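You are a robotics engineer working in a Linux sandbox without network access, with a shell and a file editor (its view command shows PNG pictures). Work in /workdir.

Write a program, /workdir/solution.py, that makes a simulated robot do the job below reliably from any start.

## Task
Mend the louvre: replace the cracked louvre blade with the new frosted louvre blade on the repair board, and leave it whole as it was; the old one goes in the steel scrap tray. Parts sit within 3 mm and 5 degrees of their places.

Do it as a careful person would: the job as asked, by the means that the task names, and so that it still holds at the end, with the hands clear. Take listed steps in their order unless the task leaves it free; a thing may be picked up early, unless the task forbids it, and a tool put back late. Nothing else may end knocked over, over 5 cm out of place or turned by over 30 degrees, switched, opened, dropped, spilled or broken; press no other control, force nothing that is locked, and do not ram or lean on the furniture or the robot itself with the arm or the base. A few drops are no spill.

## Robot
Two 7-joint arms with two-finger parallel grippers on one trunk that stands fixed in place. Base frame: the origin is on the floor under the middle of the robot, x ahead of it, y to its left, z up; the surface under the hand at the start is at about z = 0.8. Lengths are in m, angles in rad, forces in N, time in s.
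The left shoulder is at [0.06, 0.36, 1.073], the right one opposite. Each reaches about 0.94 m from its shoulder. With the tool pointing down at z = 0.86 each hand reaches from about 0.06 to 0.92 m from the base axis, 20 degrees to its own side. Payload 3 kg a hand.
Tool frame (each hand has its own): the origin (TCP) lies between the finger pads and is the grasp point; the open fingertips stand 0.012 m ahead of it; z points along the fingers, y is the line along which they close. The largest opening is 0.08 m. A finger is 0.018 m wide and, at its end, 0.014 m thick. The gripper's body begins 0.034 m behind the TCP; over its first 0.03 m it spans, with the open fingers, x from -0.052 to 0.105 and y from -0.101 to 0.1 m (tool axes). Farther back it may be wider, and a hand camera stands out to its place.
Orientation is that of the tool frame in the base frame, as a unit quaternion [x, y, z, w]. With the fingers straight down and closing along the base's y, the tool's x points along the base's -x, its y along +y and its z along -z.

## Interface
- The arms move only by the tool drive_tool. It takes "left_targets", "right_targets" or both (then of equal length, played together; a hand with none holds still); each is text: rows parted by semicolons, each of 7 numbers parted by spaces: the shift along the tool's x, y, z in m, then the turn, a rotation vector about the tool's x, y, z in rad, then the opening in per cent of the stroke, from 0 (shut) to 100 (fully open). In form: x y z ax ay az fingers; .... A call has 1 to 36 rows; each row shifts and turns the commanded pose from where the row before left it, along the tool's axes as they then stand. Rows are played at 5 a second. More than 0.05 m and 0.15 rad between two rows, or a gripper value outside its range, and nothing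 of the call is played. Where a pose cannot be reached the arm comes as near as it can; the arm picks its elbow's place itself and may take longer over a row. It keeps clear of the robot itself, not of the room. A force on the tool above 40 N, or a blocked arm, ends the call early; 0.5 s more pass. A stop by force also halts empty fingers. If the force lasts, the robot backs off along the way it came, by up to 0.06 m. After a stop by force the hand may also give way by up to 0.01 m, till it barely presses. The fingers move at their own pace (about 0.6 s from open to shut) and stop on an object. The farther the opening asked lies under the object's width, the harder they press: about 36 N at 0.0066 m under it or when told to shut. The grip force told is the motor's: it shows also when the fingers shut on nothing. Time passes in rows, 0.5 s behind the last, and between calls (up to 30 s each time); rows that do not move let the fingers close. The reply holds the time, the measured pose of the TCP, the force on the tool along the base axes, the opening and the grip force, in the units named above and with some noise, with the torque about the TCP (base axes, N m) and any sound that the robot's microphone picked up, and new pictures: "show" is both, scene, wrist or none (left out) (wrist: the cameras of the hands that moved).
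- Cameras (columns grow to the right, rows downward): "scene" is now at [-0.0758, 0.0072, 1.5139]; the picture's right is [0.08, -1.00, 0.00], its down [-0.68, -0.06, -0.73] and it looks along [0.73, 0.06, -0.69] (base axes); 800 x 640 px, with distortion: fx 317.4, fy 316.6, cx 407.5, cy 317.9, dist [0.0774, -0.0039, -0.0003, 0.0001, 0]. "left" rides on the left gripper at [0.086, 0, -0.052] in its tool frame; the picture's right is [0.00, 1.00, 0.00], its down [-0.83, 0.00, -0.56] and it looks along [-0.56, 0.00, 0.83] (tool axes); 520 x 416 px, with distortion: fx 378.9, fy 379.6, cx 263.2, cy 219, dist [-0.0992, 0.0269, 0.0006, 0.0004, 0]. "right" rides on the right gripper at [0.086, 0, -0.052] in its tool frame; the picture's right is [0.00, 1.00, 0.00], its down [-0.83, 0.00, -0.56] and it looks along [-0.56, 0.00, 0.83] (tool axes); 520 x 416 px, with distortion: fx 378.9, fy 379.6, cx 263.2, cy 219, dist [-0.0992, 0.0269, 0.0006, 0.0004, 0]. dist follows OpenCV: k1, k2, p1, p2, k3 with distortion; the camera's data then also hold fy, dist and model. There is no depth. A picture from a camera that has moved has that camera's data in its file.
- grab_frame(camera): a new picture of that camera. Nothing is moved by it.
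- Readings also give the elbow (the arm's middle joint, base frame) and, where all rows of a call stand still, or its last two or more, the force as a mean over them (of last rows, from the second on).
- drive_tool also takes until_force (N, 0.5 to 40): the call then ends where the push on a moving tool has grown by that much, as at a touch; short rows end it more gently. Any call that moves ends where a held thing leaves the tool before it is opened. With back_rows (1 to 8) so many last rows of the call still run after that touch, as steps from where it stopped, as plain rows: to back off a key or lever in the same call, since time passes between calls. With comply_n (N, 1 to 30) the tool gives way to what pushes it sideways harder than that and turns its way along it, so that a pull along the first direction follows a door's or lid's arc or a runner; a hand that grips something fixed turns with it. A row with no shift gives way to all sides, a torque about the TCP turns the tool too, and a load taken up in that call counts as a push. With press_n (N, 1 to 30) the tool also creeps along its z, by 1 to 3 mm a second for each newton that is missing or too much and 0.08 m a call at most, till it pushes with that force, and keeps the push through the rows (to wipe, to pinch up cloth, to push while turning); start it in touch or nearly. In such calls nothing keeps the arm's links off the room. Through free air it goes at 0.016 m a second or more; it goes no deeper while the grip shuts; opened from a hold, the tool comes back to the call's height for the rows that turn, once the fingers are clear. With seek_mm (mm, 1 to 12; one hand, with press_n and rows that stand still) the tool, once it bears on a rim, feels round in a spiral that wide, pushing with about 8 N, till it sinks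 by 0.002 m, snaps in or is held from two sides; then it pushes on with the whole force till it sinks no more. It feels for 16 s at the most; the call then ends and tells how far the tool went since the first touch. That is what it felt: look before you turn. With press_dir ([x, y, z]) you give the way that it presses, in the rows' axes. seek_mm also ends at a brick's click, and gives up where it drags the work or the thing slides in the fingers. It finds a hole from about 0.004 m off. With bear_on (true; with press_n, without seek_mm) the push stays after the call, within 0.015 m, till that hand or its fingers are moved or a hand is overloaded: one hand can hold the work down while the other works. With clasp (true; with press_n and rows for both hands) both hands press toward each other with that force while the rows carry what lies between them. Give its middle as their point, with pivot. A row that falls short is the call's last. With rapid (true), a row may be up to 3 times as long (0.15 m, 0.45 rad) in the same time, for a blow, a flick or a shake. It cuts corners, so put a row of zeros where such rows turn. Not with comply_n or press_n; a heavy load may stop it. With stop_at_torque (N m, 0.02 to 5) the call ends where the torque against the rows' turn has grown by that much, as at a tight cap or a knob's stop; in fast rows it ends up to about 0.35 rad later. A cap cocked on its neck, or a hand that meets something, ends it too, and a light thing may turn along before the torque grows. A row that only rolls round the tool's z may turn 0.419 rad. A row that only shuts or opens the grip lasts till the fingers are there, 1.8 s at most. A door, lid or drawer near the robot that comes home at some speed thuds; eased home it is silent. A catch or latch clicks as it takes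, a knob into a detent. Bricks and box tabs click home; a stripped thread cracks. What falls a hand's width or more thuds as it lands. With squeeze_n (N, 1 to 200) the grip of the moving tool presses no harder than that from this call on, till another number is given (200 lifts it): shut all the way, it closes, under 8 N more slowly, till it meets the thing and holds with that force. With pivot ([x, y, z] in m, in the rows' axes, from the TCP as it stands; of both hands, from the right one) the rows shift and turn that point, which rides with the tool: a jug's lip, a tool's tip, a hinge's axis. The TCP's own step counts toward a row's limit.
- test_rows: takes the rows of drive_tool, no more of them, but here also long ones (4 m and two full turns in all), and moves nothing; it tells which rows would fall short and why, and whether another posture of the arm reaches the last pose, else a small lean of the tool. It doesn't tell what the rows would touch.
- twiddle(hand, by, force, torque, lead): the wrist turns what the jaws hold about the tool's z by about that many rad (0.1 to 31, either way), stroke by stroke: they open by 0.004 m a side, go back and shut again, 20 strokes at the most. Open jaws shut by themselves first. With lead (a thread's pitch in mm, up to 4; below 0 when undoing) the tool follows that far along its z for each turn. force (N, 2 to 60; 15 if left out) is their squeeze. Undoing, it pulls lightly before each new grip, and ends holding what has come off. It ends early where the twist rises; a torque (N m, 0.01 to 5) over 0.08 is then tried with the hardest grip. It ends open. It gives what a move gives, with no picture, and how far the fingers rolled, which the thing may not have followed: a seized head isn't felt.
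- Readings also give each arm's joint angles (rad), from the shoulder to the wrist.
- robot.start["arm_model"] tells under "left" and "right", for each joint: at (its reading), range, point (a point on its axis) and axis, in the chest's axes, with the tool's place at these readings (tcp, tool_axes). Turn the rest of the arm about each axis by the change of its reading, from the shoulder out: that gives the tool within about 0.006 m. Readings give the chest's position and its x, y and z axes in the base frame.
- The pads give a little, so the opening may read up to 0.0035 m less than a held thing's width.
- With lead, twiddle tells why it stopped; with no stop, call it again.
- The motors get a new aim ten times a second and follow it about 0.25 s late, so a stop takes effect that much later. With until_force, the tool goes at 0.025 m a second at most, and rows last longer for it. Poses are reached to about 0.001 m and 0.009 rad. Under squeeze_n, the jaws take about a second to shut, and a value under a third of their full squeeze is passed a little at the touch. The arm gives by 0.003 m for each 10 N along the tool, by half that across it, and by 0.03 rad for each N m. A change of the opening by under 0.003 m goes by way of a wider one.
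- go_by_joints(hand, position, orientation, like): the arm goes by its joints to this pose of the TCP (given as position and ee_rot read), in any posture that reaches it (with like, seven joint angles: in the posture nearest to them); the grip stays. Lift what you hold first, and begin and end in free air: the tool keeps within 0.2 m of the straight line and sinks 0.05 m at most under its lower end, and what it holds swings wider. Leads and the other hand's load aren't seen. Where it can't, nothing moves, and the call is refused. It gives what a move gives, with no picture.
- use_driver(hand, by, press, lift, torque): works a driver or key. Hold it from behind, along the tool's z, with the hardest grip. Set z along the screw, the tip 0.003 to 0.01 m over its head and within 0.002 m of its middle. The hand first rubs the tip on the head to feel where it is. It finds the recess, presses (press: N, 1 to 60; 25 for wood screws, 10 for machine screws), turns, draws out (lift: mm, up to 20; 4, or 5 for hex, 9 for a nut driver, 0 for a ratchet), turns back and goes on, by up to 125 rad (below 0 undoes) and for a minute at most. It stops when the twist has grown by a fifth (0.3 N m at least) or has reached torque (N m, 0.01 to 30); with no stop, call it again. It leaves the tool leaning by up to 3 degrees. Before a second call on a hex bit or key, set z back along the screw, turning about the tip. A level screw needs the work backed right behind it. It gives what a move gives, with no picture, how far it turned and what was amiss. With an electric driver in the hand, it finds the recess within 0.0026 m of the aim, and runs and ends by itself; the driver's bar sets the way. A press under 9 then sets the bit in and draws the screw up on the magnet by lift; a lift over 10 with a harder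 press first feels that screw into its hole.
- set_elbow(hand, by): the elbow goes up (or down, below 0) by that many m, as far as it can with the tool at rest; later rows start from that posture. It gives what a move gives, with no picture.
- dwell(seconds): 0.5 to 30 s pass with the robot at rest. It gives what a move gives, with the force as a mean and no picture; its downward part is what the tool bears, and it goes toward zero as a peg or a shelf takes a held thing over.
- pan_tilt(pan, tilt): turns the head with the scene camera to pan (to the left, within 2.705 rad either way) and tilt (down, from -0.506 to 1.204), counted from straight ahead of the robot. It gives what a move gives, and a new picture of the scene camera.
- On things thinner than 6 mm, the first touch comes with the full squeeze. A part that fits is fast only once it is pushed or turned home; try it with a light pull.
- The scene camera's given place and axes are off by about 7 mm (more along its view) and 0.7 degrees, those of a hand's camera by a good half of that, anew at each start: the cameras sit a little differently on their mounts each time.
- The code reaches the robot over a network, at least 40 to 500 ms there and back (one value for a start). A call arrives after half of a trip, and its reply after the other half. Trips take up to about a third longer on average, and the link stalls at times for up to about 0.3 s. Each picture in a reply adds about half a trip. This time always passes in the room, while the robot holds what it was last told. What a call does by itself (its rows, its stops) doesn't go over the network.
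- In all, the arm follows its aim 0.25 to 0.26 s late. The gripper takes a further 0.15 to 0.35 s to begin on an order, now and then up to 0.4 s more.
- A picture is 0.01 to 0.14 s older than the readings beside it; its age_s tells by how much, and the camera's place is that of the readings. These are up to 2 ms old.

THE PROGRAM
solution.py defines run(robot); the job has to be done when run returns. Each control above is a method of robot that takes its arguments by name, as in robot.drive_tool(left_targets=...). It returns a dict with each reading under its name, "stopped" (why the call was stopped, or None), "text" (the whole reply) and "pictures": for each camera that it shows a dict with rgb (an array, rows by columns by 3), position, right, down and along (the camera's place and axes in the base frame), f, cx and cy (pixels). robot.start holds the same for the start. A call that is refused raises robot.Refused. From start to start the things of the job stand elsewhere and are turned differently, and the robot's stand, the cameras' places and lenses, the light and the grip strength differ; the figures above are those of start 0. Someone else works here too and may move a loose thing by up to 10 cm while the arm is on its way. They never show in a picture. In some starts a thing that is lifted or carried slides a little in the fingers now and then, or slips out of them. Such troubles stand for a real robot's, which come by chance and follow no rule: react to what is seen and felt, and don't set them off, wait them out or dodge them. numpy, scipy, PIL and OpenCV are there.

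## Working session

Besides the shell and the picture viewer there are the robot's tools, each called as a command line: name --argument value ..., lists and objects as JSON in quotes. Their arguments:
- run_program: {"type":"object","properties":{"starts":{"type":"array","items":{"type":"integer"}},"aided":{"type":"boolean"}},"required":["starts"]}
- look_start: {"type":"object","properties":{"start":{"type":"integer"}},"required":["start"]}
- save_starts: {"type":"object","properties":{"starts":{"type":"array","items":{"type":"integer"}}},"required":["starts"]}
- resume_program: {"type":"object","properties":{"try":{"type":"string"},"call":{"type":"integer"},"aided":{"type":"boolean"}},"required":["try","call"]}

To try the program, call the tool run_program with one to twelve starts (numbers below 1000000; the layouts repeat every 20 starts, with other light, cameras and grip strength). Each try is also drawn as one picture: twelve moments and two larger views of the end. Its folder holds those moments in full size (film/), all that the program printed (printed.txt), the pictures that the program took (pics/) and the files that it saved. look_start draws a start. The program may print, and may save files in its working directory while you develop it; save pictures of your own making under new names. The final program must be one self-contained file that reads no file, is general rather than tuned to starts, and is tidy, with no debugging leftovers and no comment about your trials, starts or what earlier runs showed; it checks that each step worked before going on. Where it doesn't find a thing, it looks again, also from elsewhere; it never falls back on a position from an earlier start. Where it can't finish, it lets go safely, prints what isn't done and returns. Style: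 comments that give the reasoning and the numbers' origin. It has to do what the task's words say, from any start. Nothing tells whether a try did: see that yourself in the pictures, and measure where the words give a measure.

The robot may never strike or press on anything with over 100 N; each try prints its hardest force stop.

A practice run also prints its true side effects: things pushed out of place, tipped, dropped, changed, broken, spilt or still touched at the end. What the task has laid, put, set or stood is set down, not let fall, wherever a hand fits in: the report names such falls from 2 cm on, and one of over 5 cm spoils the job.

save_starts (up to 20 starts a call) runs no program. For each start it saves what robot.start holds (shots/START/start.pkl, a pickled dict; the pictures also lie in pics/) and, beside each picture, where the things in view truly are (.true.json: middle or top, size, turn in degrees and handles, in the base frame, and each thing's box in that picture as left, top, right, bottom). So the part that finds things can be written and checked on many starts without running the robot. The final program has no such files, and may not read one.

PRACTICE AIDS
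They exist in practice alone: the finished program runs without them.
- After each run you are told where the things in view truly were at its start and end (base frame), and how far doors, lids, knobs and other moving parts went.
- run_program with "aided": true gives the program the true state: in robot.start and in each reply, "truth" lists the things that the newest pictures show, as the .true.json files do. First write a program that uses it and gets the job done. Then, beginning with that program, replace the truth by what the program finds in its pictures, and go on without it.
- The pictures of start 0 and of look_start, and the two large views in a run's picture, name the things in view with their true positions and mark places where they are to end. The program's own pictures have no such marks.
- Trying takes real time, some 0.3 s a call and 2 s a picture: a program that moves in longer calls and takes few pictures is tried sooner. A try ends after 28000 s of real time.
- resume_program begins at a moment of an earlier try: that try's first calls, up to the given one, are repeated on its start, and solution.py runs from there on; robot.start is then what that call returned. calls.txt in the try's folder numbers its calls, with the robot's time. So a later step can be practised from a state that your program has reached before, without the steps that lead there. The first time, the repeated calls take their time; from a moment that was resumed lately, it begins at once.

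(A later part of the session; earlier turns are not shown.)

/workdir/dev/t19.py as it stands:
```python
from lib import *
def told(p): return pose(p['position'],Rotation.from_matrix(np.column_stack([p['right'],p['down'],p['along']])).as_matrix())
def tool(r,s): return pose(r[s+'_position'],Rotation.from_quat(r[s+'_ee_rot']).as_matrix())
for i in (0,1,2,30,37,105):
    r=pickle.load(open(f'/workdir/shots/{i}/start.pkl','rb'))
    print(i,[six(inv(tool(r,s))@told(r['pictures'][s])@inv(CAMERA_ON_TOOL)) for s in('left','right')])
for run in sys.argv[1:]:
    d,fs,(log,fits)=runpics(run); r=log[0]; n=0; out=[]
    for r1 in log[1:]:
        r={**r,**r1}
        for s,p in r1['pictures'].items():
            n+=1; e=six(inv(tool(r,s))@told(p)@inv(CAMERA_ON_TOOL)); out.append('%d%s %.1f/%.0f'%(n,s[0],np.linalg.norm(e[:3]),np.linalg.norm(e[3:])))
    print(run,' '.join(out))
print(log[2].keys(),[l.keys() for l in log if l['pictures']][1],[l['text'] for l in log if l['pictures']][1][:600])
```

```bash
cd /workdir/dev; sed -i 's/(0,1,2,30,37,105)/(0,1,2,3,10,13,18,100,101,110,113)/' t19.py; python3 t19.py 13/30 13/33 13/38; cat ../runs/013_start30/pics/*024*.json | head -c 900
```

```text
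0 [array([-0.2,  0.5,  1.6, -0.2, -0.1,  0.4]), array([ 0.4, -0. , -0.3, -0.2, -0.1,  0.4])]
1 [array([ 1.3,  0.2,  1.8,  0.3, -1.1,  0.5]), array([ 0.3,  0.1, -0.7,  0.3, -1.3,  0.4])]
2 [array([ 0. ,  1.1,  1.8, -1. , -1.2,  1.5]), array([ 0.4, -0.2, -0.8, -0.8, -1.2,  1.5])]
3 [array([-0.7,  0.1,  2.2,  0.4, -2.4,  1. ]), array([ 0.6, -0.1, -0.6,  0.6, -2.2,  1.3])]
10 [array([-0.6, -0.4,  2.1, -0.5, -0.2,  1.1]), array([ 0.6,  0. , -0.5, -0.6, -0.6,  1.2])]
13 [array([ 1.2,  0.7,  1.8,  0.5, -0.9, -0.6]), array([-0.2,  0.3, -0.5,  0. , -1.1, -0.6])]
18 [array([ 0.9, -0.4,  1.7, -0.8, -1.1, -0.4]), array([ 0.1,  0.2, -0.3, -1. , -1.1, -0.8])]
100 [array([ 1.3,  0.1,  1.6, -1.3, -1. ,  0.4]), array([ 0.2, -0.2, -0.6, -1.4, -1.3,  0.2])]
101 [array([ 1.6,  0.6,  2.1,  0.2, -0.9, -1.4]), array([-0. ,  0. , -0.4,  0.1, -0.6, -1.4])]
110 [array([ 0.9, -1.3,  2. ,  1.3, -0.9,  0.6]), array([ 0.3, -0. , -0.5,  1.3, -1.3,  0.9])]
113 [array([ 1. ,  0.4,  1.6,  0.2,  0.7, -1.4]), array([ 0.4,  0. , -0.3, -0.5,  1.5, -2.2])]
13/30 1r 0.2/2 2r 0.9/2 3l 2.5/3 4l 2.6/2 5l 2.5/3 6r 0.9/3 7r 0.5/3 8r 0.6/2 9r 0.4/3 10r 1.3/4 11l 2.6/3 12r 1.0/4 13l 2.4/3 14r 1.1/4 15l 2.3/4 16r 1.1/4 17l 2.2/4 18r 0.7/4 19l 2.4/4 20l 2.3/2 21r 0.4/3 22l 2.6/3 23r 0.3/3 24l 2.7/4 25r 0.4/3 26l 2.6/3 27r 0.4/3 28l 2.5/1 29r 0.4/3 30l 2.7/4
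13/33 1r 0.9/2 2r 0.8/1 3l 1.7/1 4l 1.9/1 5l 2.2/2 6r 0.7/2 7r 0.6/2 8r 0.8/2 9r 0.9/1 10r 0.6/2 11l 2.2/1 12r 0.5/2 13l 2.1/1 14r 0.5/2 15l 2.0/2 16r 0.5/2 17l 2.4/1 18r 0.9/1 19l 1.9/1 20l 2.3/2 21r 0.5/2 22l 2.3/3 23r 0.6/2 24l 2.8/3 25r 0.5/2 26l 1.8/2 27l 2.1/2 28r 0.9/2 29l 2.3/2 30r 1.0/2 31l 2.2/2 32r 0.9/2 33l 2.1/2 34r 0.7/1
13/38 1r 0.8/3 2r 0.9/2 3l 2.2/2 4l 2.3/3 5l 2.1/3 6r 0.6/3 7r 0.9/3 8r 0.9/3 9r 0.7/2 10r 0.5/3 11l 2.2/3 12r 0.5/3 13l 2.0/3 14r 0.5/3 15l 2.2/2 16r 0.6/3 17l 2.2/2 18r 1.1/2 19l 2.1/3 20l 2.2/3 21r 1.0/3 22l 2.0/3 23r 0.8/3 24l 1.7/3 25r 0.9/3 26l 2.3/4 27l 2.2/3 28r 1.0/3 29l 2.1/3 30r 0.6/2 31l 2.1/3 32r 0.7/3 33l 2.2/3 34r 0.6/3
dict_keys(['stopped', 'text', 'clock', 'left_position', 'left_ee_rot', 'left_contact_force', 'left_ft_torque', 'left_finger_gap', 'left_gripper_force', 'left_joint angles', 'left_elbow', 'right_position', 'right_ee_rot', 'right_contact_force', 'right_ft_torque', 'right_finger_gap', 'right_gripper_force', 'right_joint angles', 'right_elbow', "right joints allow a turn about the tool's z of", 'chest position', 'chest axes', 'head pan, tilt', 'truth', 'pictures']) dict_keys(['stopped', 'text', 'taken', 'truth', 'pictures']) takencat: '../runs/013_start30/pics/*024*.json': No such file or directory
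```

```bash
cd /workdir; ls; wc -l src/*.py; cat src/a_geom.py; cat src/b_vision.py
```

```text
__pycache__
dev
pics
runs
shots
solution.py
src
src_v1
src_v2
start0
v
  191 src/a_geom.py
  368 src/b_vision.py
  115 src/c_hand.py
  411 src/d_job.py
   18 src/z_run.py
 1103 total
import cv2
import numpy as np
from scipy.optimize import least_squares
from scipy.signal import find_peaks
from scipy.spatial.transform import Rotation

MM = 1e-3
DEG = np.pi / 180
EX, EY, EZ = np.eye(3)


class Failed(Exception):
    """A step that could not be done; the text says which."""


class Slipped(Failed):
    """A part has left the fingers."""


# ---------------------------------------------------------------- poses (4 x 4 matrices)

def pose(position=(0, 0, 0), turn=(0, 0, 0)):
    """A pose from a position and a rotation vector or matrix."""
    out = np.eye(4)
    turn = np.asarray(turn, float)
    out[:3, :3] = turn if turn.ndim == 2 else Rotation.from_rotvec(turn).as_matrix()
    out[:3, 3] = position
    return out


def shift(x=0.0, y=0.0, z=0.0):
    return pose((x, y, z))


def turned(axis, angle):
    return pose(turn=np.asarray(axis) * angle)


def tool_axes(along, closing):
    """A tool orientation from the fingers' direction and their closing line."""
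    return pose(turn=np.column_stack([np.cross(closing, along), closing, along]))


def inv(p):
    return pose(-p[:3, :3].T @ p[:3, 3], p[:3, :3].T)


def apply(p, points):
    return np.asarray(points, float) @ p[:3, :3].T + p[:3, 3]


def rotvec(p):
    return Rotation.from_matrix(p[:3, :3]).as_rotvec()


def heading(p):
    return np.arctan2(p[1, 0], p[0, 0])


def difference(a, b):
    """Distance and angle between two poses."""
    d = inv(a) @ b
    return np.linalg.norm(d[:3, 3]), np.linalg.norm(rotvec(d))


def between(a, b, share):
    """The pose that share of the way from a to b: straight line, even turn."""
    turn = a @ pose(turn=share * rotvec(inv(a) @ b))
    return pose(a[:3, 3] + share * (b[:3, 3] - a[:3, 3]), turn[:3, :3])


def levelled(p, height):
    """p at this height, and turned a little so that its most upright axis is quite upright."""
    axis = p[:3, np.abs(p[2, :3]).argmax()]
    return pose((*p[:2, 3], height), (pose(turn=np.cross(axis, EZ) / axis[2]) @ p)[:3, :3])


def unit(v):
    return v / np.linalg.norm(v, axis=-1, keepdims=True)


# ---------------------------------------------------------------- shapes (lists of boxes)

def box(x, y, z, frame=np.eye(4)):
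    """A box from its three spans in mm, as (pose of its middle, half sizes)."""
    spans = np.array([x, y, z], float) * MM
    return frame @ pose(spans.mean(1)), np.abs(spans[:, 1] - spans[:, 0]) / 2


def placed(p, boxes):
    return [(p @ middle, half) for middle, half in boxes]


def edge_points(boxes, spacing):
    """Points along all edges of the boxes, and the normals of the two faces that meet at each."""
    points, faces = [], []
    for middle, half in boxes:
        for axis in range(3):
            count, across = int(round(2 * half[axis] / spacing)), [(axis + 1) % 3, (axis + 2) % 3]
            for signs in ((1, 1), (1, -1), (-1, 1), (-1, -1)) if count else ():
                local = np.empty((count, 3))
                local[:, axis] = (np.arange(count) + 0.5) * 2 / count - 1
                local[:, across] = signs
                points.append(apply(middle, local * half))
                faces.append(np.tile((middle[:3, across] * signs).T, (count, 1, 1)))
    return np.vstack(points), *np.vstack(faces).swapaxes(0, 1)


def hidden(eye, points, boxes):
    """Which points have a box between them and the eye. The boxes are shrunk by 0.3 mm so
    that an edge is not hidden by the box it belongs to."""
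    out = np.zeros(len(points), bool)
    for middle, half in boxes:
        start = (eye - middle[:3, 3]) @ middle[:3, :3]
        ray = (points - eye) @ middle[:3, :3] + 1e-12
        half = np.maximum(half - 0.3 * MM, 1e-6)
        a, b = (-half - start) / ray, (half - start) / ray
        enter, leave = np.minimum(a, b).max(1), np.maximum(a, b).min(1)
        out |= (enter < leave) & (enter < 1) & (leave > 0)
    return out


def clearance(some, others):
    """Least distance between two shapes, below zero where they overlap. Two boxes come
    nearest at an edge of one of them, so points on the edges are enough."""
    least = np.inf
    for first, second in ((some, others), (others, some)):
        points = edge_points(first, 4 * MM)[0]
        for middle, half in second:
            over = np.abs(apply(inv(middle), points)) - half
            distance = np.linalg.norm(np.maximum(over, 0), axis=1) + np.minimum(over.max(1), 0)
            least = min(least, distance.min())
    return least


# The parts' sizes were measured from close pictures taken from many sides. Things that stand
# on the repair board have their origin on it, with x away from the robot and y to its left.
BOARD_Z = 0.808
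ROUNDING = 1.1 * MM

# A blade: x across its width (the way it slides in), y along its length, z its normal.
BLADE = [box((-40, 40), (-90, 90), (-2.45, 2.45))]
BLADE_HALF_WIDTH = 0.040
SLOPE = 35 * DEG
SEATS = [shift(z=height * MM) @ turned(EY, SLOPE) for height in (65, 121, 177)]

# The keeper bar: origin in the middle of its foot, x toward the tab that hooks over the pin.
KEEPER = [box((-5, 5), (-7.9, 7.9), (0, 241)), box((5, 45.5), (-8, 8), (210.6, 215.9))]
KEEPER_SEAT = shift(-41.3 * MM, -62.1 * MM, 26 * MM)
SOCKET_DEPTH = 0.0114

FRAME = [box((-59.8, 60.2), (-111.7, 111.7), (1, 25.3)),
         box((-20, 34.2), (91.4, 103.3), (25.3, 224.7)),
         box((-20, 34.2), (-91.4, -103.3), (25.3, 224.7)),
         box((-19.8, 34.2), (-103.3, 103.3), (224.7, 236.8)),
         box((-12, 12), (-15, 15), (-0.7, 11.4), KEEPER_SEAT)]
SOCKET_MOUTH = [box((-6.3, 6.3), (-9.3, 9.3), (11.3, 11.7), KEEPER_SEAT)]
# Each slot is a pair of rails on either jamb, 6.3 mm apart; the lower rail reaches 8 mm
# farther out than the upper one.
RAILS = [box(reach, (side * 80.7, side * 91.2), height, seat)
         for seat in SEATS for side in (1, -1)
         for reach, height in (((-20, 43.5), (-5.7, -2.5)), ((-12.3, 43.2), (3.8, 6.8)))]

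# The rack holds the new blade on edge in a slot that is open at both ends.
RACK = [box((-74.5, 74.5), (side * 3.4, side * 26), (1, 28.3)) for side in (1, -1)]
RACK_BLOCK = [box((-112, -78), (-83, -43), (1, 30.3))]
RACK_SEAT = shift(z=48.5 * MM) @ tool_axes(EY, -EX)

# The tray: half its outer length and width, and its height; its walls are 3 mm thick.
TRAY_SIZE = (0.1125, 0.0575, 0.035)
TRAY_FLOOR = 0.005
TRAY = ([box((-112.5, 112.5), (side * 54.5, side * 57.5), (1, 35)) for side in (1, -1)]
        + [box((side * 109.5, side * 112.5), (-57.5, 57.5), (1, 35)) for side in (1, -1)])
TRAY_HALF_WIDTH = 0.0545

FINGERTIP = 0.012
STROKE = 0.080
CAMERA_ON_TOOL = pose((0.086, 0, -0.052), [[0, -0.8273, -0.5618], [1, 0, 0], [0, -0.5618, 0.8273]])
DOWN = tool_axes(-EZ, EY)


def hand_shape(gap):
    """Fingers, body, side box, camera and wrist in the tool frame."""
    half = gap / 2 / MM
    fingers = [box((-10, 10), (side * half, side * (half + thick)), span)
               for side in (1, -1) for thick, span in ((15, (-7, 12)), (27, (-34, -7)))]
    return fingers + [box((-21, 21), (-102, 102), (-105, -34)),
                      box((-53, -21), (-30, 30), (-85, -44)),
                      box((21, 105), (-15, 15), (-100, -58)),
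                      box((-46, 46), (-46, 46), (-260, -95)),
                      box((20, 85), (20, 85), (-150, -105))]


# ---------------------------------------------------------------- seeing

class View:
    """One picture and its camera. mount is that camera's error on its mount: a shift and a
    turn in the camera's axes."""

    def __init__(self, camera, picture, mount, in_the_way=()):
        self.camera = camera
        self.mount = mount
        self.in_the_way = list(in_the_way)
        self.rgb = cv2.GaussianBlur(picture["rgb"].astype(np.float32), (0, 0), 0.6)
        self.size = np.array(self.rgb.shape[1::-1])
        axes = np.column_stack([picture["right"], picture["down"], picture["along"]])
        self.told = pose(picture["position"], Rotation.from_matrix(axes).as_matrix())
        self.focal = np.array([picture["f"], picture.get("fy", picture["f"])])
        self.centre = np.array([picture["cx"], picture["cy"]])
        self.lens = picture.get("dist", np.zeros(5))

    @property
    def pose(self):
        return self.told @ pose(self.mount[:3], self.mount[3:])

    def project(self, points):
        """Pixels of points (OpenCV's lens model); far outside for what the lens can't see."""
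        local = apply(inv(self.pose), points)
        depth = np.maximum(local[..., 2], 1e-3)
        x, y = local[..., 0] / depth, local[..., 1] / depth
        k1, k2, p1, p2, k3 = self.lens
        r = x * x + y * y
        radial = 1 + r * (k1 + r * (k2 + r * k3))
        bent = np.stack([x * radial + 2 * p1 * x * y + p2 * (r + 2 * x * x),
                         y * radial + p1 * (r + 2 * y * y) + 2 * p2 * x * y], -1)
        return np.where((r > 3)[..., None], -1000.0, bent * self.focal + self.centre)

    def sees(self, points, others):
        pixels = self.project(points)
        shown = ((pixels > 5) & (pixels < self.size - 6)).all(1)
        shown[shown] = ~hidden(self.pose[:3, 3], points[shown], others + self.in_the_way)
        return shown

    def outline(self, boxes, others, spacing):
        """The edge points of boxes that show here, their pixels and the normals there."""
        points, a, b = edge_points(boxes, spacing)
        shown = self.sees(points, boxes + others)
        points, a, b = points[shown], a[shown], b[shown]
        directions = np.cross(a, b)
        # A rounded edge shows where the ray grazes it or, seen from the front, half way round.
        grazed = unit(np.cross(directions, points - self.pose[:3, 3]))
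        on_a, on_b = (np.sum(grazed * face, 1, keepdims=True) for face in (a, b))
        points = points + ROUNDING * (np.where(on_a * on_b > 0, grazed * np.sign(on_a), unit(a + b)) - a - b)
        pixels = self.project(points)
        along = unit(self.project(points + directions * 0.1 * MM) - pixels + 1e-9)
        return points, pixels, along[:, ::-1] * (-1, 1)

    def sample(self, image, pixels):
        """The image's values at pixels, an array of rows by columns by 2."""
        return cv2.remap(image, pixels.astype(np.float32), None, cv2.INTER_LINEAR)

    def colours(self, points):
        return self.sample(self.rgb, self.project(points)[None])[0]

    def edge_offsets(self, pixels, normals, reach):
        """How far along each normal the picture's nearest clear edge lies, and its contrast
        in grey levels per pixel (0 where there is none within reach)."""
        steps = np.arange(-reach - 1, reach + 1.01, 0.5)
        line = pixels[:, None] + normals[:, None] * steps[:, None]
        sideways = (normals[:, ::-1] * (-1, 1))[:, None]
        # Averaging along the edge keeps grain and texture from counting as edges.
        profile = np.mean([cv2.remap(self.rgb, (line + k * sideways).astype(np.float32), None,
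                                     cv2.INTER_CUBIC, borderMode=cv2.BORDER_REPLICATE)
                           for k in (-2, -1, 0, 1, 2)], 0)
        slope = np.linalg.norm(profile[:, 2:] - profile[:, :-2], axis=2)
        before, here, after, steps = slope[:, :-2], slope[:, 1:-1], slope[:, 2:], steps[2:-2]
        merit = ((here > before) & (here >= after) & (here > 6)) * np.sqrt(here) \
            * np.exp(-0.5 * (steps / (0.6 * reach)) ** 2)
        best = np.arange(len(pixels)), merit.argmax(1)
        a, b, c = before[best], here[best], after[best]
        offsets = steps[best[1]] + 0.25 * (a - c) / np.minimum(a - 2 * b + c, -1e-6)
        # Blur spreads the bright side into the dark one, by 0.74 pixel between black and white.
        ahead, behind = (profile[best[0], np.clip(best[1] + k, 0, len(steps) + 3)].mean(1) for k in (5, -1))
        return offsets + 0.74 * (ahead - behind) / (ahead + behind + 20), b * (merit[best] > 0)

    def edge_maps(self, blur):
        """For eight directions, how much each pixel looks like an edge with that normal."""
        dx = cv2.Sobel(self.rgb, cv2.CV_32F, 1, 0) / 4
        dy = cv2.Sobel(self.rgb, cv2.CV_32F, 0, 1) / 4
        slopes = [np.linalg.norm(dx * np.cos(a) + dy * np.sin(a), axis=2).astype(np.float32)
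                  for a in np.arange(8) * np.pi / 8]
        maps = []
        for k in range(8):
            excess = np.maximum(slopes[k] - 2 * slopes[(k + 4) % 8], 0)
            maps.append(cv2.GaussianBlur(excess / (excess + 15), (0, 0), blur))
        return np.array(maps)

    def support(self, boxes, others=()):
        """The share of a shape's outline that has an edge within a pixel of it. It is the
        geometric mean over two crossing directions, so that long sides alone can't earn it."""
        points, pixels, normals = self.outline(boxes, list(others), 3 * MM)
        if len(points) < 10:
            return 0.0
        offsets, contrast = self.edge_offsets(pixels, normals, 2)
        met = normals[(np.abs(offsets) < 1) & (contrast > 10)]
        return float(np.sqrt(max(0, np.linalg.det(met.T @ met)) / (np.linalg.det(normals.T @ normals) + 1e-9)))


def redness(rgb):
    """0.2 to 0.45 on the keeper under any cast; 0 on grey, wood and orange, where green exceeds blue."""
    r, g, b = np.moveaxis(rgb, -1, 0)
    return np.maximum(r - g - np.abs(g - b), 0) / (r + g + b + 10)


def warmth(rgb):
    """About 0.25 on wood and 0 on steel, give or take 0.08 for the camera's cast."""
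    return (rgb[..., 0] - rgb[..., 2]) / (rgb.sum(-1) + 10)


def search(view, boxes, guess, reach, swing, others=(), keep=4):
    """Try a shape on a grid of poses: slid by up to reach along the axes of guess, and turned by
    up to swing about its z. Returns the few poses where its outline lies best on the picture's
    edges. The grid is 2 pixels fine, or coarser with blurred edges and a second pass."""
    middle = apply(guess, np.mean([m[:3, 3] for m, _ in boxes], 0))
    pixel = np.linalg.norm(middle - view.pose[:3, 3]) / view.focal[0]
    step = 2 * pixel
    while np.prod(2 * np.round(np.divide(reach, step)) + 1) > 2500:
        step *= 1.1
    maps = view.edge_maps(0.6 * step / pixel)
    ticks = [np.arange(-round(r / step), round(r / step) + 1) * step for r in reach]
    slides = np.stack(np.meshgrid(*ticks), -1).reshape(-1, 3)
    # A turn of step / 0.1 m moves the ends of these parts by about one step.
    angles = np.linspace(-swing, swing, 2 * round(swing * 0.1 / step) + 3)
    scores = []
    for angle in angles:
        shape = placed(guess @ turned(EZ, angle), boxes)
        points, a, b = edge_points(shape, 12 * MM)
        shown = ~hidden(view.pose[:3, 3], points, shape + list(others) + view.in_the_way)
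        points, directions = points[shown], np.cross(a, b)[shown]
        along = view.project(points + directions * MM) - view.project(points)
        bins = np.round(np.arctan2(along[:, 0], -along[:, 1]) * 8 / np.pi).astype(int) % 8
        pixels = np.round(view.project(points + (slides @ guess[:3, :3].T)[:, None])).astype(int)
        inside = ((pixels >= 0) & (pixels < view.size)).all(-1)
        pixels[~inside] = 0
        scores.append((maps[bins, pixels[..., 1], pixels[..., 0]] * inside).sum(1) / max(1, len(points)))
    scores, found = np.array(scores), []
    for _ in range(keep):
        turn, slide = np.unravel_index(scores.argmax(), scores.shape)
        best = guess @ pose(slides[slide], angles[turn] * EZ)
        if step > 3 * pixel:
            best = search(view, boxes, best, np.minimum(reach, 1.5 * step), 15 * step, others, 1)[0]
        found.append(best)
        scores[max(0, turn - 2):turn + 3, np.abs(slides - slides[slide]).max(1) < 2.5 * step] = -1
    return found


class Target:
    """A shape to be fitted: where it is thought to be, and how far (one standard deviation,
    shifts then turns, in its own axes) it may be from there."""

    def __init__(self, boxes, guess, spread):
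        self.boxes, self.guess, self.spread = boxes, guess, np.array(spread, float)
        self.pose = guess

    @property
    def shape(self):
        return placed(self.pose, self.boxes)


# A hand camera is said to sit about 4 mm and 0.4 degrees off its given place.
HAND_MOUNT = np.repeat([4 * MM, 0.4 * DEG], 3)
# What stands on the board is level and at the board's height; only x, y and heading are open.
STANDING = (20 * MM, 20 * MM, 0.2 * MM, 0.001, 0.001, 0.2)
# Neighbouring points of an edge share their error, so each counts as less than its 0.3 pixel.
PIXEL_SPREAD = 1.5


def fit(views, targets, mounts, reaches=(4, 3, 2, 1.5, 1.5), others=()):
    """Move the targets, and the cameras on their mounts, until the outlines lie on the edges in
    all views (robust Gauss-Newton, seeking edges ever nearer). mounts gives each camera's error
    as (mean, covariance); returns the same after these views."""
    cameras = sorted({view.camera for view in views})
    blocks = [slice(6 * k, 6 * k + 6) for k in range(len(cameras) + len(targets))]
    of_camera, of_target = dict(zip(cameras, blocks)), blocks[len(cameras):]
    prior = np.zeros((6 * len(blocks),) * 2)
    for camera, block in of_camera.items():
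        prior[block, block] = np.linalg.inv(mounts[camera][1])
    state = np.zeros(len(prior))
    for target, block in zip(targets, of_target):
        prior[block, block] = np.diag(target.spread ** -2.0)
        away = inv(target.guess) @ target.pose
        state[block] = np.r_[away[:3, 3], rotvec(away)]
    information = prior

    def take_state():
        for view in views:
            view.mount = mounts[view.camera][0] + state[of_camera[view.camera]]
        for target, block in zip(targets, of_target):
            target.pose = target.guess @ pose(state[block][:3], state[block][3:])

    take_state()
    outlines = []
    for target, block in zip(targets, of_target):
        rest = [b for t in targets if t is not target for b in t.shape] + list(others)
        for view in views:
            points, _, normals = view.outline(target.shape, rest, 3 * MM)
            if len(points):
                outlines.append((view, target, block, apply(inv(target.pose), points), normals))
    if not outlines:
        return mounts
    for reach in reaches:
        rows, misses, weights = [], [], []
        for view, target, block, local, normals in outlines:
            points = apply(target.pose, local)
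            pixels = view.project(points)
            offsets, contrast = view.edge_offsets(pixels, normals, reach)
            # How many pixels the outline moves along its normal for a shift of the point.
            pull = np.column_stack([((view.project(points + 1e-5 * e) - pixels) * normals).sum(1)
                                    for e in np.eye(3)]) / 1e-5
            row = np.zeros((len(points), len(state)))
            for where, body, sign in ((block, target.pose, 1), (of_camera[view.camera], view.pose, -1)):
                twist = np.cross(points - body[:3, 3], pull)
                row[:, where] = sign * np.hstack([pull @ body[:3, :3], twist @ body[:3, :3]])
            rows.append(row)
            misses.append(offsets)
            weights.append(np.minimum(contrast / 25, 1) ** 2 / PIXEL_SPREAD ** 2)
        rows, misses, weights = np.vstack(rows), np.concatenate(misses), np.concatenate(weights)
        step = np.zeros(len(state))
        for _ in range(8):
            trust = weights / (1 + ((misses - rows @ step) / (0.3 * reach)) ** 2)
            information = prior + (rows.T * trust) @ rows
            step = np.linalg.solve(information, (rows.T * trust) @ misses - prior @ state)
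        state = state + step
        take_state()
    covariance = np.linalg.inv(information)
    return {**mounts, **{camera: (mounts[camera][0] + state[block], covariance[block, block])
                         for camera, block in of_camera.items()}}


def find(view, target, mounts, reach, swing, others=()):
    """Fit a target from where it is and from the best places of a search round there, since a fit
    only finds edges a few pixels away. It is left where most of its outline is borne out;
    returns that share."""
    tries = []
    for start in [target.pose, *search(view, target.boxes, target.pose, reach, swing, others)]:
        trial = Target(target.boxes, start, target.spread)
        fit([view], [trial], mounts, others=others)
        tries.append((view.support(trial.shape, others), trial.pose))
    # Another place has to be clearly better than the one where the thing was thought to be.
    support, target.pose = max(tries, key=lambda t: t[0] + 0.05 * (t is tries[0]))
    return support


def hand_eye(views, places):
    """The louvre's pose and both hand cameras' errors on their mounts that best explain where
    each view by itself puts the louvre (places)."""
    corners = np.array([(0, y, z) for y in (-0.1, 0.1) for z in (0, 0.24)] + [(-0.06, 0, 0.1)])

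    def unpack(x):
        return pose((x[0], x[1], BOARD_Z), x[2] * EZ), {"left": x[3:9], "right": x[9:]}

    def misses(x):
        louvre, errors = unpack(x)
        out = [x[3:] / np.tile(HAND_MOUNT, 2)]
        for view, place in zip(views, places):
            error = errors[view.camera]
            expected = apply(inv(view.told @ pose(error[:3], error[3:])) @ louvre, corners)
            out.append((expected - apply(inv(view.pose) @ place, corners)).ravel() / (0.5 * MM))
        return np.concatenate(out)

    return unpack(least_squares(misses, np.r_[places[0][:2, 3], heading(places[0]), np.zeros(12)]).x)


def off_centre(view, gap):
    """How far along the tool's y the fingers' middle shows from the TCP as it is read. Each black
    pad ends about 9 mm out from its face, at the first step up to the finger's white."""
    outward, along = np.meshgrid(np.arange(3, 15, 0.1) * MM, np.arange(-2, 9) * MM)
    ends = []
    for side in (1, -1):
        top_face = np.stack([np.full_like(along, 0.009), side * (gap / 2 + outward), along], -1)
        pixels = view.project(apply(view.told @ inv(CAMERA_ON_TOOL), top_face))
        light = np.log(view.sample(view.rgb, pixels).mean((0, 2)) + 10)
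        steps = find_peaks(light[10:] - light[:-10], height=0.2)[0]
        if not len(steps):
            return 0.0
        ends.append(outward[0, steps[0]])
    return (ends[0] - ends[1]) / 2


def mount_prior(offset, angle):
    return np.zeros(6), np.diag([offset ** 2] * 3 + [angle ** 2] * 3)


def louvre_shape(blades=(0, 1, 2), keeper=True, fine=True):
    """The frame with the blades of these slots and perhaps the keeper; fine adds the small parts."""
    shape = FRAME + [b for k in blades for b in placed(SEATS[k], BLADE)]
    if keeper:
        shape = shape + placed(KEEPER_SEAT, KEEPER)
    if fine:
        shape = shape + RAILS + ([] if keeper else SOCKET_MOUTH)
    return shape


def spot_louvre(view):
    """The whole louvre's rough pose, or None. The keeper is the only tall red bar, so the socket is
    where an upright line is much redder than those beside it; the edges then give the heading."""
    xs, ys = np.arange(0.15, 0.85, 4 * MM), np.arange(-0.5, 0.5, 3 * MM)
    feet = np.stack(np.meshgrid(xs, ys, BOARD_Z + KEEPER_SEAT[2, 3]), -1).reshape(-1, 1, 3)
    bars = view.project(feet + np.outer(np.linspace(SOCKET_DEPTH, 0.24, 20), EZ))
    red = redness(view.rgb)
    ridge = np.clip(red - np.maximum(np.roll(red, 8, 1), np.roll(red, -8, 1)), 0, 0.15) / 0.15
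    scores = np.concatenate([view.sample(ridge, part).mean(1) for part in np.array_split(bars, 4)])
    if scores.max() < 0.4:
        return None
    foot = feet[scores > 0.95 * scores.max(), 0].mean(0)
    shape = placed(inv(KEEPER_SEAT), louvre_shape(fine=False))
    return search(view, shape, pose(foot), (0.03, 0.02, 0), 50 * DEG, keep=1)[0] @ inv(KEEPER_SEAT)


def spot_tray(view, guess, others):
    """The tray's pose near guess, or None. Its glinting steel gives poor edges, but it is grey with
    wood round it. So the picture's warmth is laid out on the plane of the rim, and the rim is put
    where the band just outside it is warmest against the inside."""
    cell, half_length, half_width, height = 1.5 * MM, *TRAY_SIZE
    ticks = np.arange(-170, 171) * cell
    offsets = np.stack(np.meshgrid(ticks, ticks, [height], indexing="ij"), -1)[:, :, 0]
    grid = offsets + guess[:3, 3]
    shown = view.sees(grid.reshape(-1, 3), others).reshape(grid.shape[:2]).astype(np.float32)
    warm = view.sample(warmth(view.rgb), view.project(grid))
    warm = (warm - np.percentile(warm[shown > 0], 30)) * shown
    best = (0.04, None)
    for angle in np.arange(-30, 30.1) * DEG:
        local = np.abs(apply(turned(EZ, -angle), offsets[70:-70, 70:-70]))
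        beyond = np.maximum(local[..., 0] - half_length, local[..., 1] - half_width)
        band = np.abs(beyond) < 6 * MM
        outside, inside = band & (beyond > 0), (beyond <= 0) * (1 + 8 * band)
        weights = (outside / outside.sum() - inside / inside.sum()).astype(np.float32)
        scores = cv2.filter2D(warm, -1, weights, borderType=cv2.BORDER_CONSTANT)[70:-70, 70:-70]
        if scores.max() > best[0]:
            x, y, _ = grid[70:-70, 70:-70].reshape(-1, 3)[scores.argmax()]
            best = scores.max(), pose((x, y, BOARD_Z), angle * EZ)
    return best[1]


def cracked_slot(views, louvre):
    """The slot of the cracked blade. Its yellowed face, cracks and tag all make it differ from
    the other two, which are evenly white: it is the one whose colours are warmest and most uneven."""
    face = np.stack(np.meshgrid(np.arange(-36, 37), np.arange(-76, 77, 2), [3]), -1).reshape(-1, 3) * MM
    shape, marks = placed(louvre, louvre_shape()), []
    for seat in SEATS:
        points = apply(louvre @ seat, face)
        colours = np.vstack([view.colours(points)[view.sees(points, shape)] for view in views])
        marks.append(np.mean(warmth(colours)) + np.std(warmth(colours)))
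    return int(np.argmax(marks))


def fit_part(own, across, louvre, part, mounts, others, seek):
    """Fit the louvre and one part to a view from each hand. With seek the part is in the fingers
    of the first, part.guess is the pads' frame, and it is first sought wherever it may have slid
    between them. Returns how well the part is borne out in the second view."""
    # The arms' readings disagree by 1 to 2 mm, so the other camera lines itself up on the louvre.
    play = mount_prior(2 * MM, 0.003)[1]
    fit([own, across], [louvre], {**mounts, across.camera: (across.mount, play)}, others=others + part.shape)
    if seek:
        lined_up = {across.camera: (across.mount, mounts[across.camera][1])}
        find(across, part, lined_up, (0.02, 0.035, 0), 15 * DEG, louvre.shape + others)
        part.guess = part.guess @ levelled(inv(part.guess) @ part.pose, 0)
    fit([own, across], [louvre, part], {**mounts, across.camera: (across.mount, play)}, others=others)
    return across.support(part.shape, louvre.shape + others)
```

```bash
cd /workdir; cat src/c_hand.py; cat src/z_run.py; cat dev/build.sh; ls dev
```

```text
# ---------------------------------------------------------------- moving

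# The frame of the pads' middle plane, its z along their closing line.
PADS = tool_axes(EY, EZ)


class Hand:
    """One arm. aim is where its tool was last told to be, pose where it was last read.
    What it holds is load (a shape), at the pose grip in the tool frame."""

    def __init__(self, robot, side):
        self.robot, self.side = robot, side
        self.out = 1 if side == "left" else -1
        self.offset = np.eye(4)
        self.read(robot.start)
        self.aim, self.opening = self.pose, min(self.gap, STROKE)
        self.load, self.grip, self.width = [], np.eye(4), 0.0

    def read(self, reply):
        turn = Rotation.from_quat(reply[self.side + "_ee_rot"]).as_matrix()
        self.pose = pose(reply[self.side + "_position"], turn) @ self.offset
        self.gap = reply[self.side + "_finger_gap"]

    def centre(self, sideways):
        """From now on take the TCP to be this far along the tool's y from where it is read."""
        self.offset = shift(y=sideways)
        self.pose, self.aim = self.pose @ self.offset, self.aim @ self.offset

    @property
    def shape(self):
        return placed(self.pose, hand_shape(self.gap))

    @property
    def held(self):
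        """The load's pose in the base frame."""
        return self.pose @ self.grip

    def play(self, steps, **options):
        """Drive through (pose, opening) pairs, one row each; returns why it was stopped, if so."""
        for first in range(0, len(steps), 36):
            rows = []
            for goal, opening in steps[first:first + 36]:
                step = self.offset @ inv(self.aim) @ goal @ inv(self.offset)
                rows.append(" ".join(f"{n:.6f}" for n in (*step[:3, 3], *rotvec(step), 100 * opening / STROKE)))
                self.aim, self.opening = goal, opening
            reply = self.robot.drive_tool(**{self.side + "_targets": "; ".join(rows)}, **options)
            self.read(reply)
            if reply["stopped"]:
                self.aim = self.pose
                return reply["stopped"]
        return None

    def steps(self, way, step, turn=0.13):
        """Rows of at most step (m) and turn (rad) through the poses of way."""
        out = []
        for start, goal in zip([self.aim, *way], way):
            distance, angle = difference(start, goal)
            count = int(max(1, np.ceil(distance / step), np.ceil(angle / turn)))
            out += [(between(start, goal, (k + 1) / count), self.opening) for k in range(count)]
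        return out

    def go(self, *way, step=0.035, opening=None):
        """Move through free air and come to rest."""
        if opening is not None:
            self.opening = opening
        stopped = self.play(self.steps([*way, way[-1]], step))
        self.check_load()
        distance, angle = difference(self.pose, way[-1])
        if stopped or distance > 0.01 or angle > 0.05:
            self.aim = self.pose
            raise Failed(f"the {self.side} hand did not get where it was sent ({stopped or 'out of reach'})")

    def settle(self):
        """Take out what the tool is off its aim, about 1 mm after a long move. Turns of less
        than 0.005 rad are left, as the joints stick at first and would then overshoot."""
        goal, self.aim = self.aim, self.pose
        if difference(self.pose, goal)[1] < 0.005:
            self.aim = pose(self.pose[:3, 3], goal[:3, :3])
        self.go(goal)

    def feel(self, *way, force=3.0, step=3 * MM):
        """Creep along way; True if a touch ended it. The louvre only slides at 5 N or more."""
        stopped = self.play(self.steps(way, step, 0.03), until_force=force)
        self.check_load()
        return stopped is not None

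    def fingers(self, opening, squeeze=200):
        """Open or shut on the spot; four rows and the call's end outlast the fingers' travel."""
        self.play([(self.aim, opening)] * 4, squeeze_n=squeeze)

    def take(self, shape, place, width):
        """Note what the shut fingers hold; False if the gap is not that thing's width."""
        if abs(self.gap - width) > 3 * MM:
            return False
        self.load, self.width = shape, width
        self.grip = PADS @ levelled(inv(self.pose @ PADS) @ place, 0)
        return True

    def let_go(self, opening):
        self.load = []
        self.fingers(opening)

    def check_load(self):
        if self.load and self.gap < self.width - 3 * MM:
            self.load = []
            raise Slipped(f"a part slipped out of the {self.side} hand")


def looking(eye, target, down):
    """The tool pose from which its camera looks from eye at target, with down low in the picture."""
    along = unit(np.subtract(target, eye))
    right = unit(np.cross(down, along))
    return pose(eye, np.column_stack([right, np.cross(along, right), along])) @ inv(CAMERA_ON_TOOL)


def run(robot):
    job = Job(robot)
    try:
        job.survey()
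        job.lift_keeper(job.left)
        job.pull_old_blade()
        job.scrap_old_blade()
        job.seat_keeper(job.left)
        job.lift_keeper(job.right)
        job.take_new_blade()
        job.insert_new_blade()
        job.seat_keeper(job.right)
    except Failed as why:
        job.faults.append(str(why))
    for fault in job.faults:
        print("Not done:", fault)
#!/bin/bash
cd /workdir; if [ "$1" = final ]; then cat src/[a-z]_*.py > solution.py; else cat src/[a-z]_*.py dev/debug.py > solution.py; fi; python3 -m py_compile solution.py && wc -l solution.py
ba.pkl
ba.py
base.py
build.sh
debug.py
dry.py
dry_patch.py
e1.py
e2.py
e3.py
e4.py
fit0.py
kin.py
lib.py
mont.py
obs.py
obs2.py
show.py
slides.py
t1.py
t10.py
t11.py
t12.py
t13.py
t14.py
t15.py
t16.py
t17.py
t18.py
t19.py
t2.py
t3.py
t4.py
t5.py
t6.py
t7.py
t8.py
t9.py
tools.py
x2.json
x3.json
```

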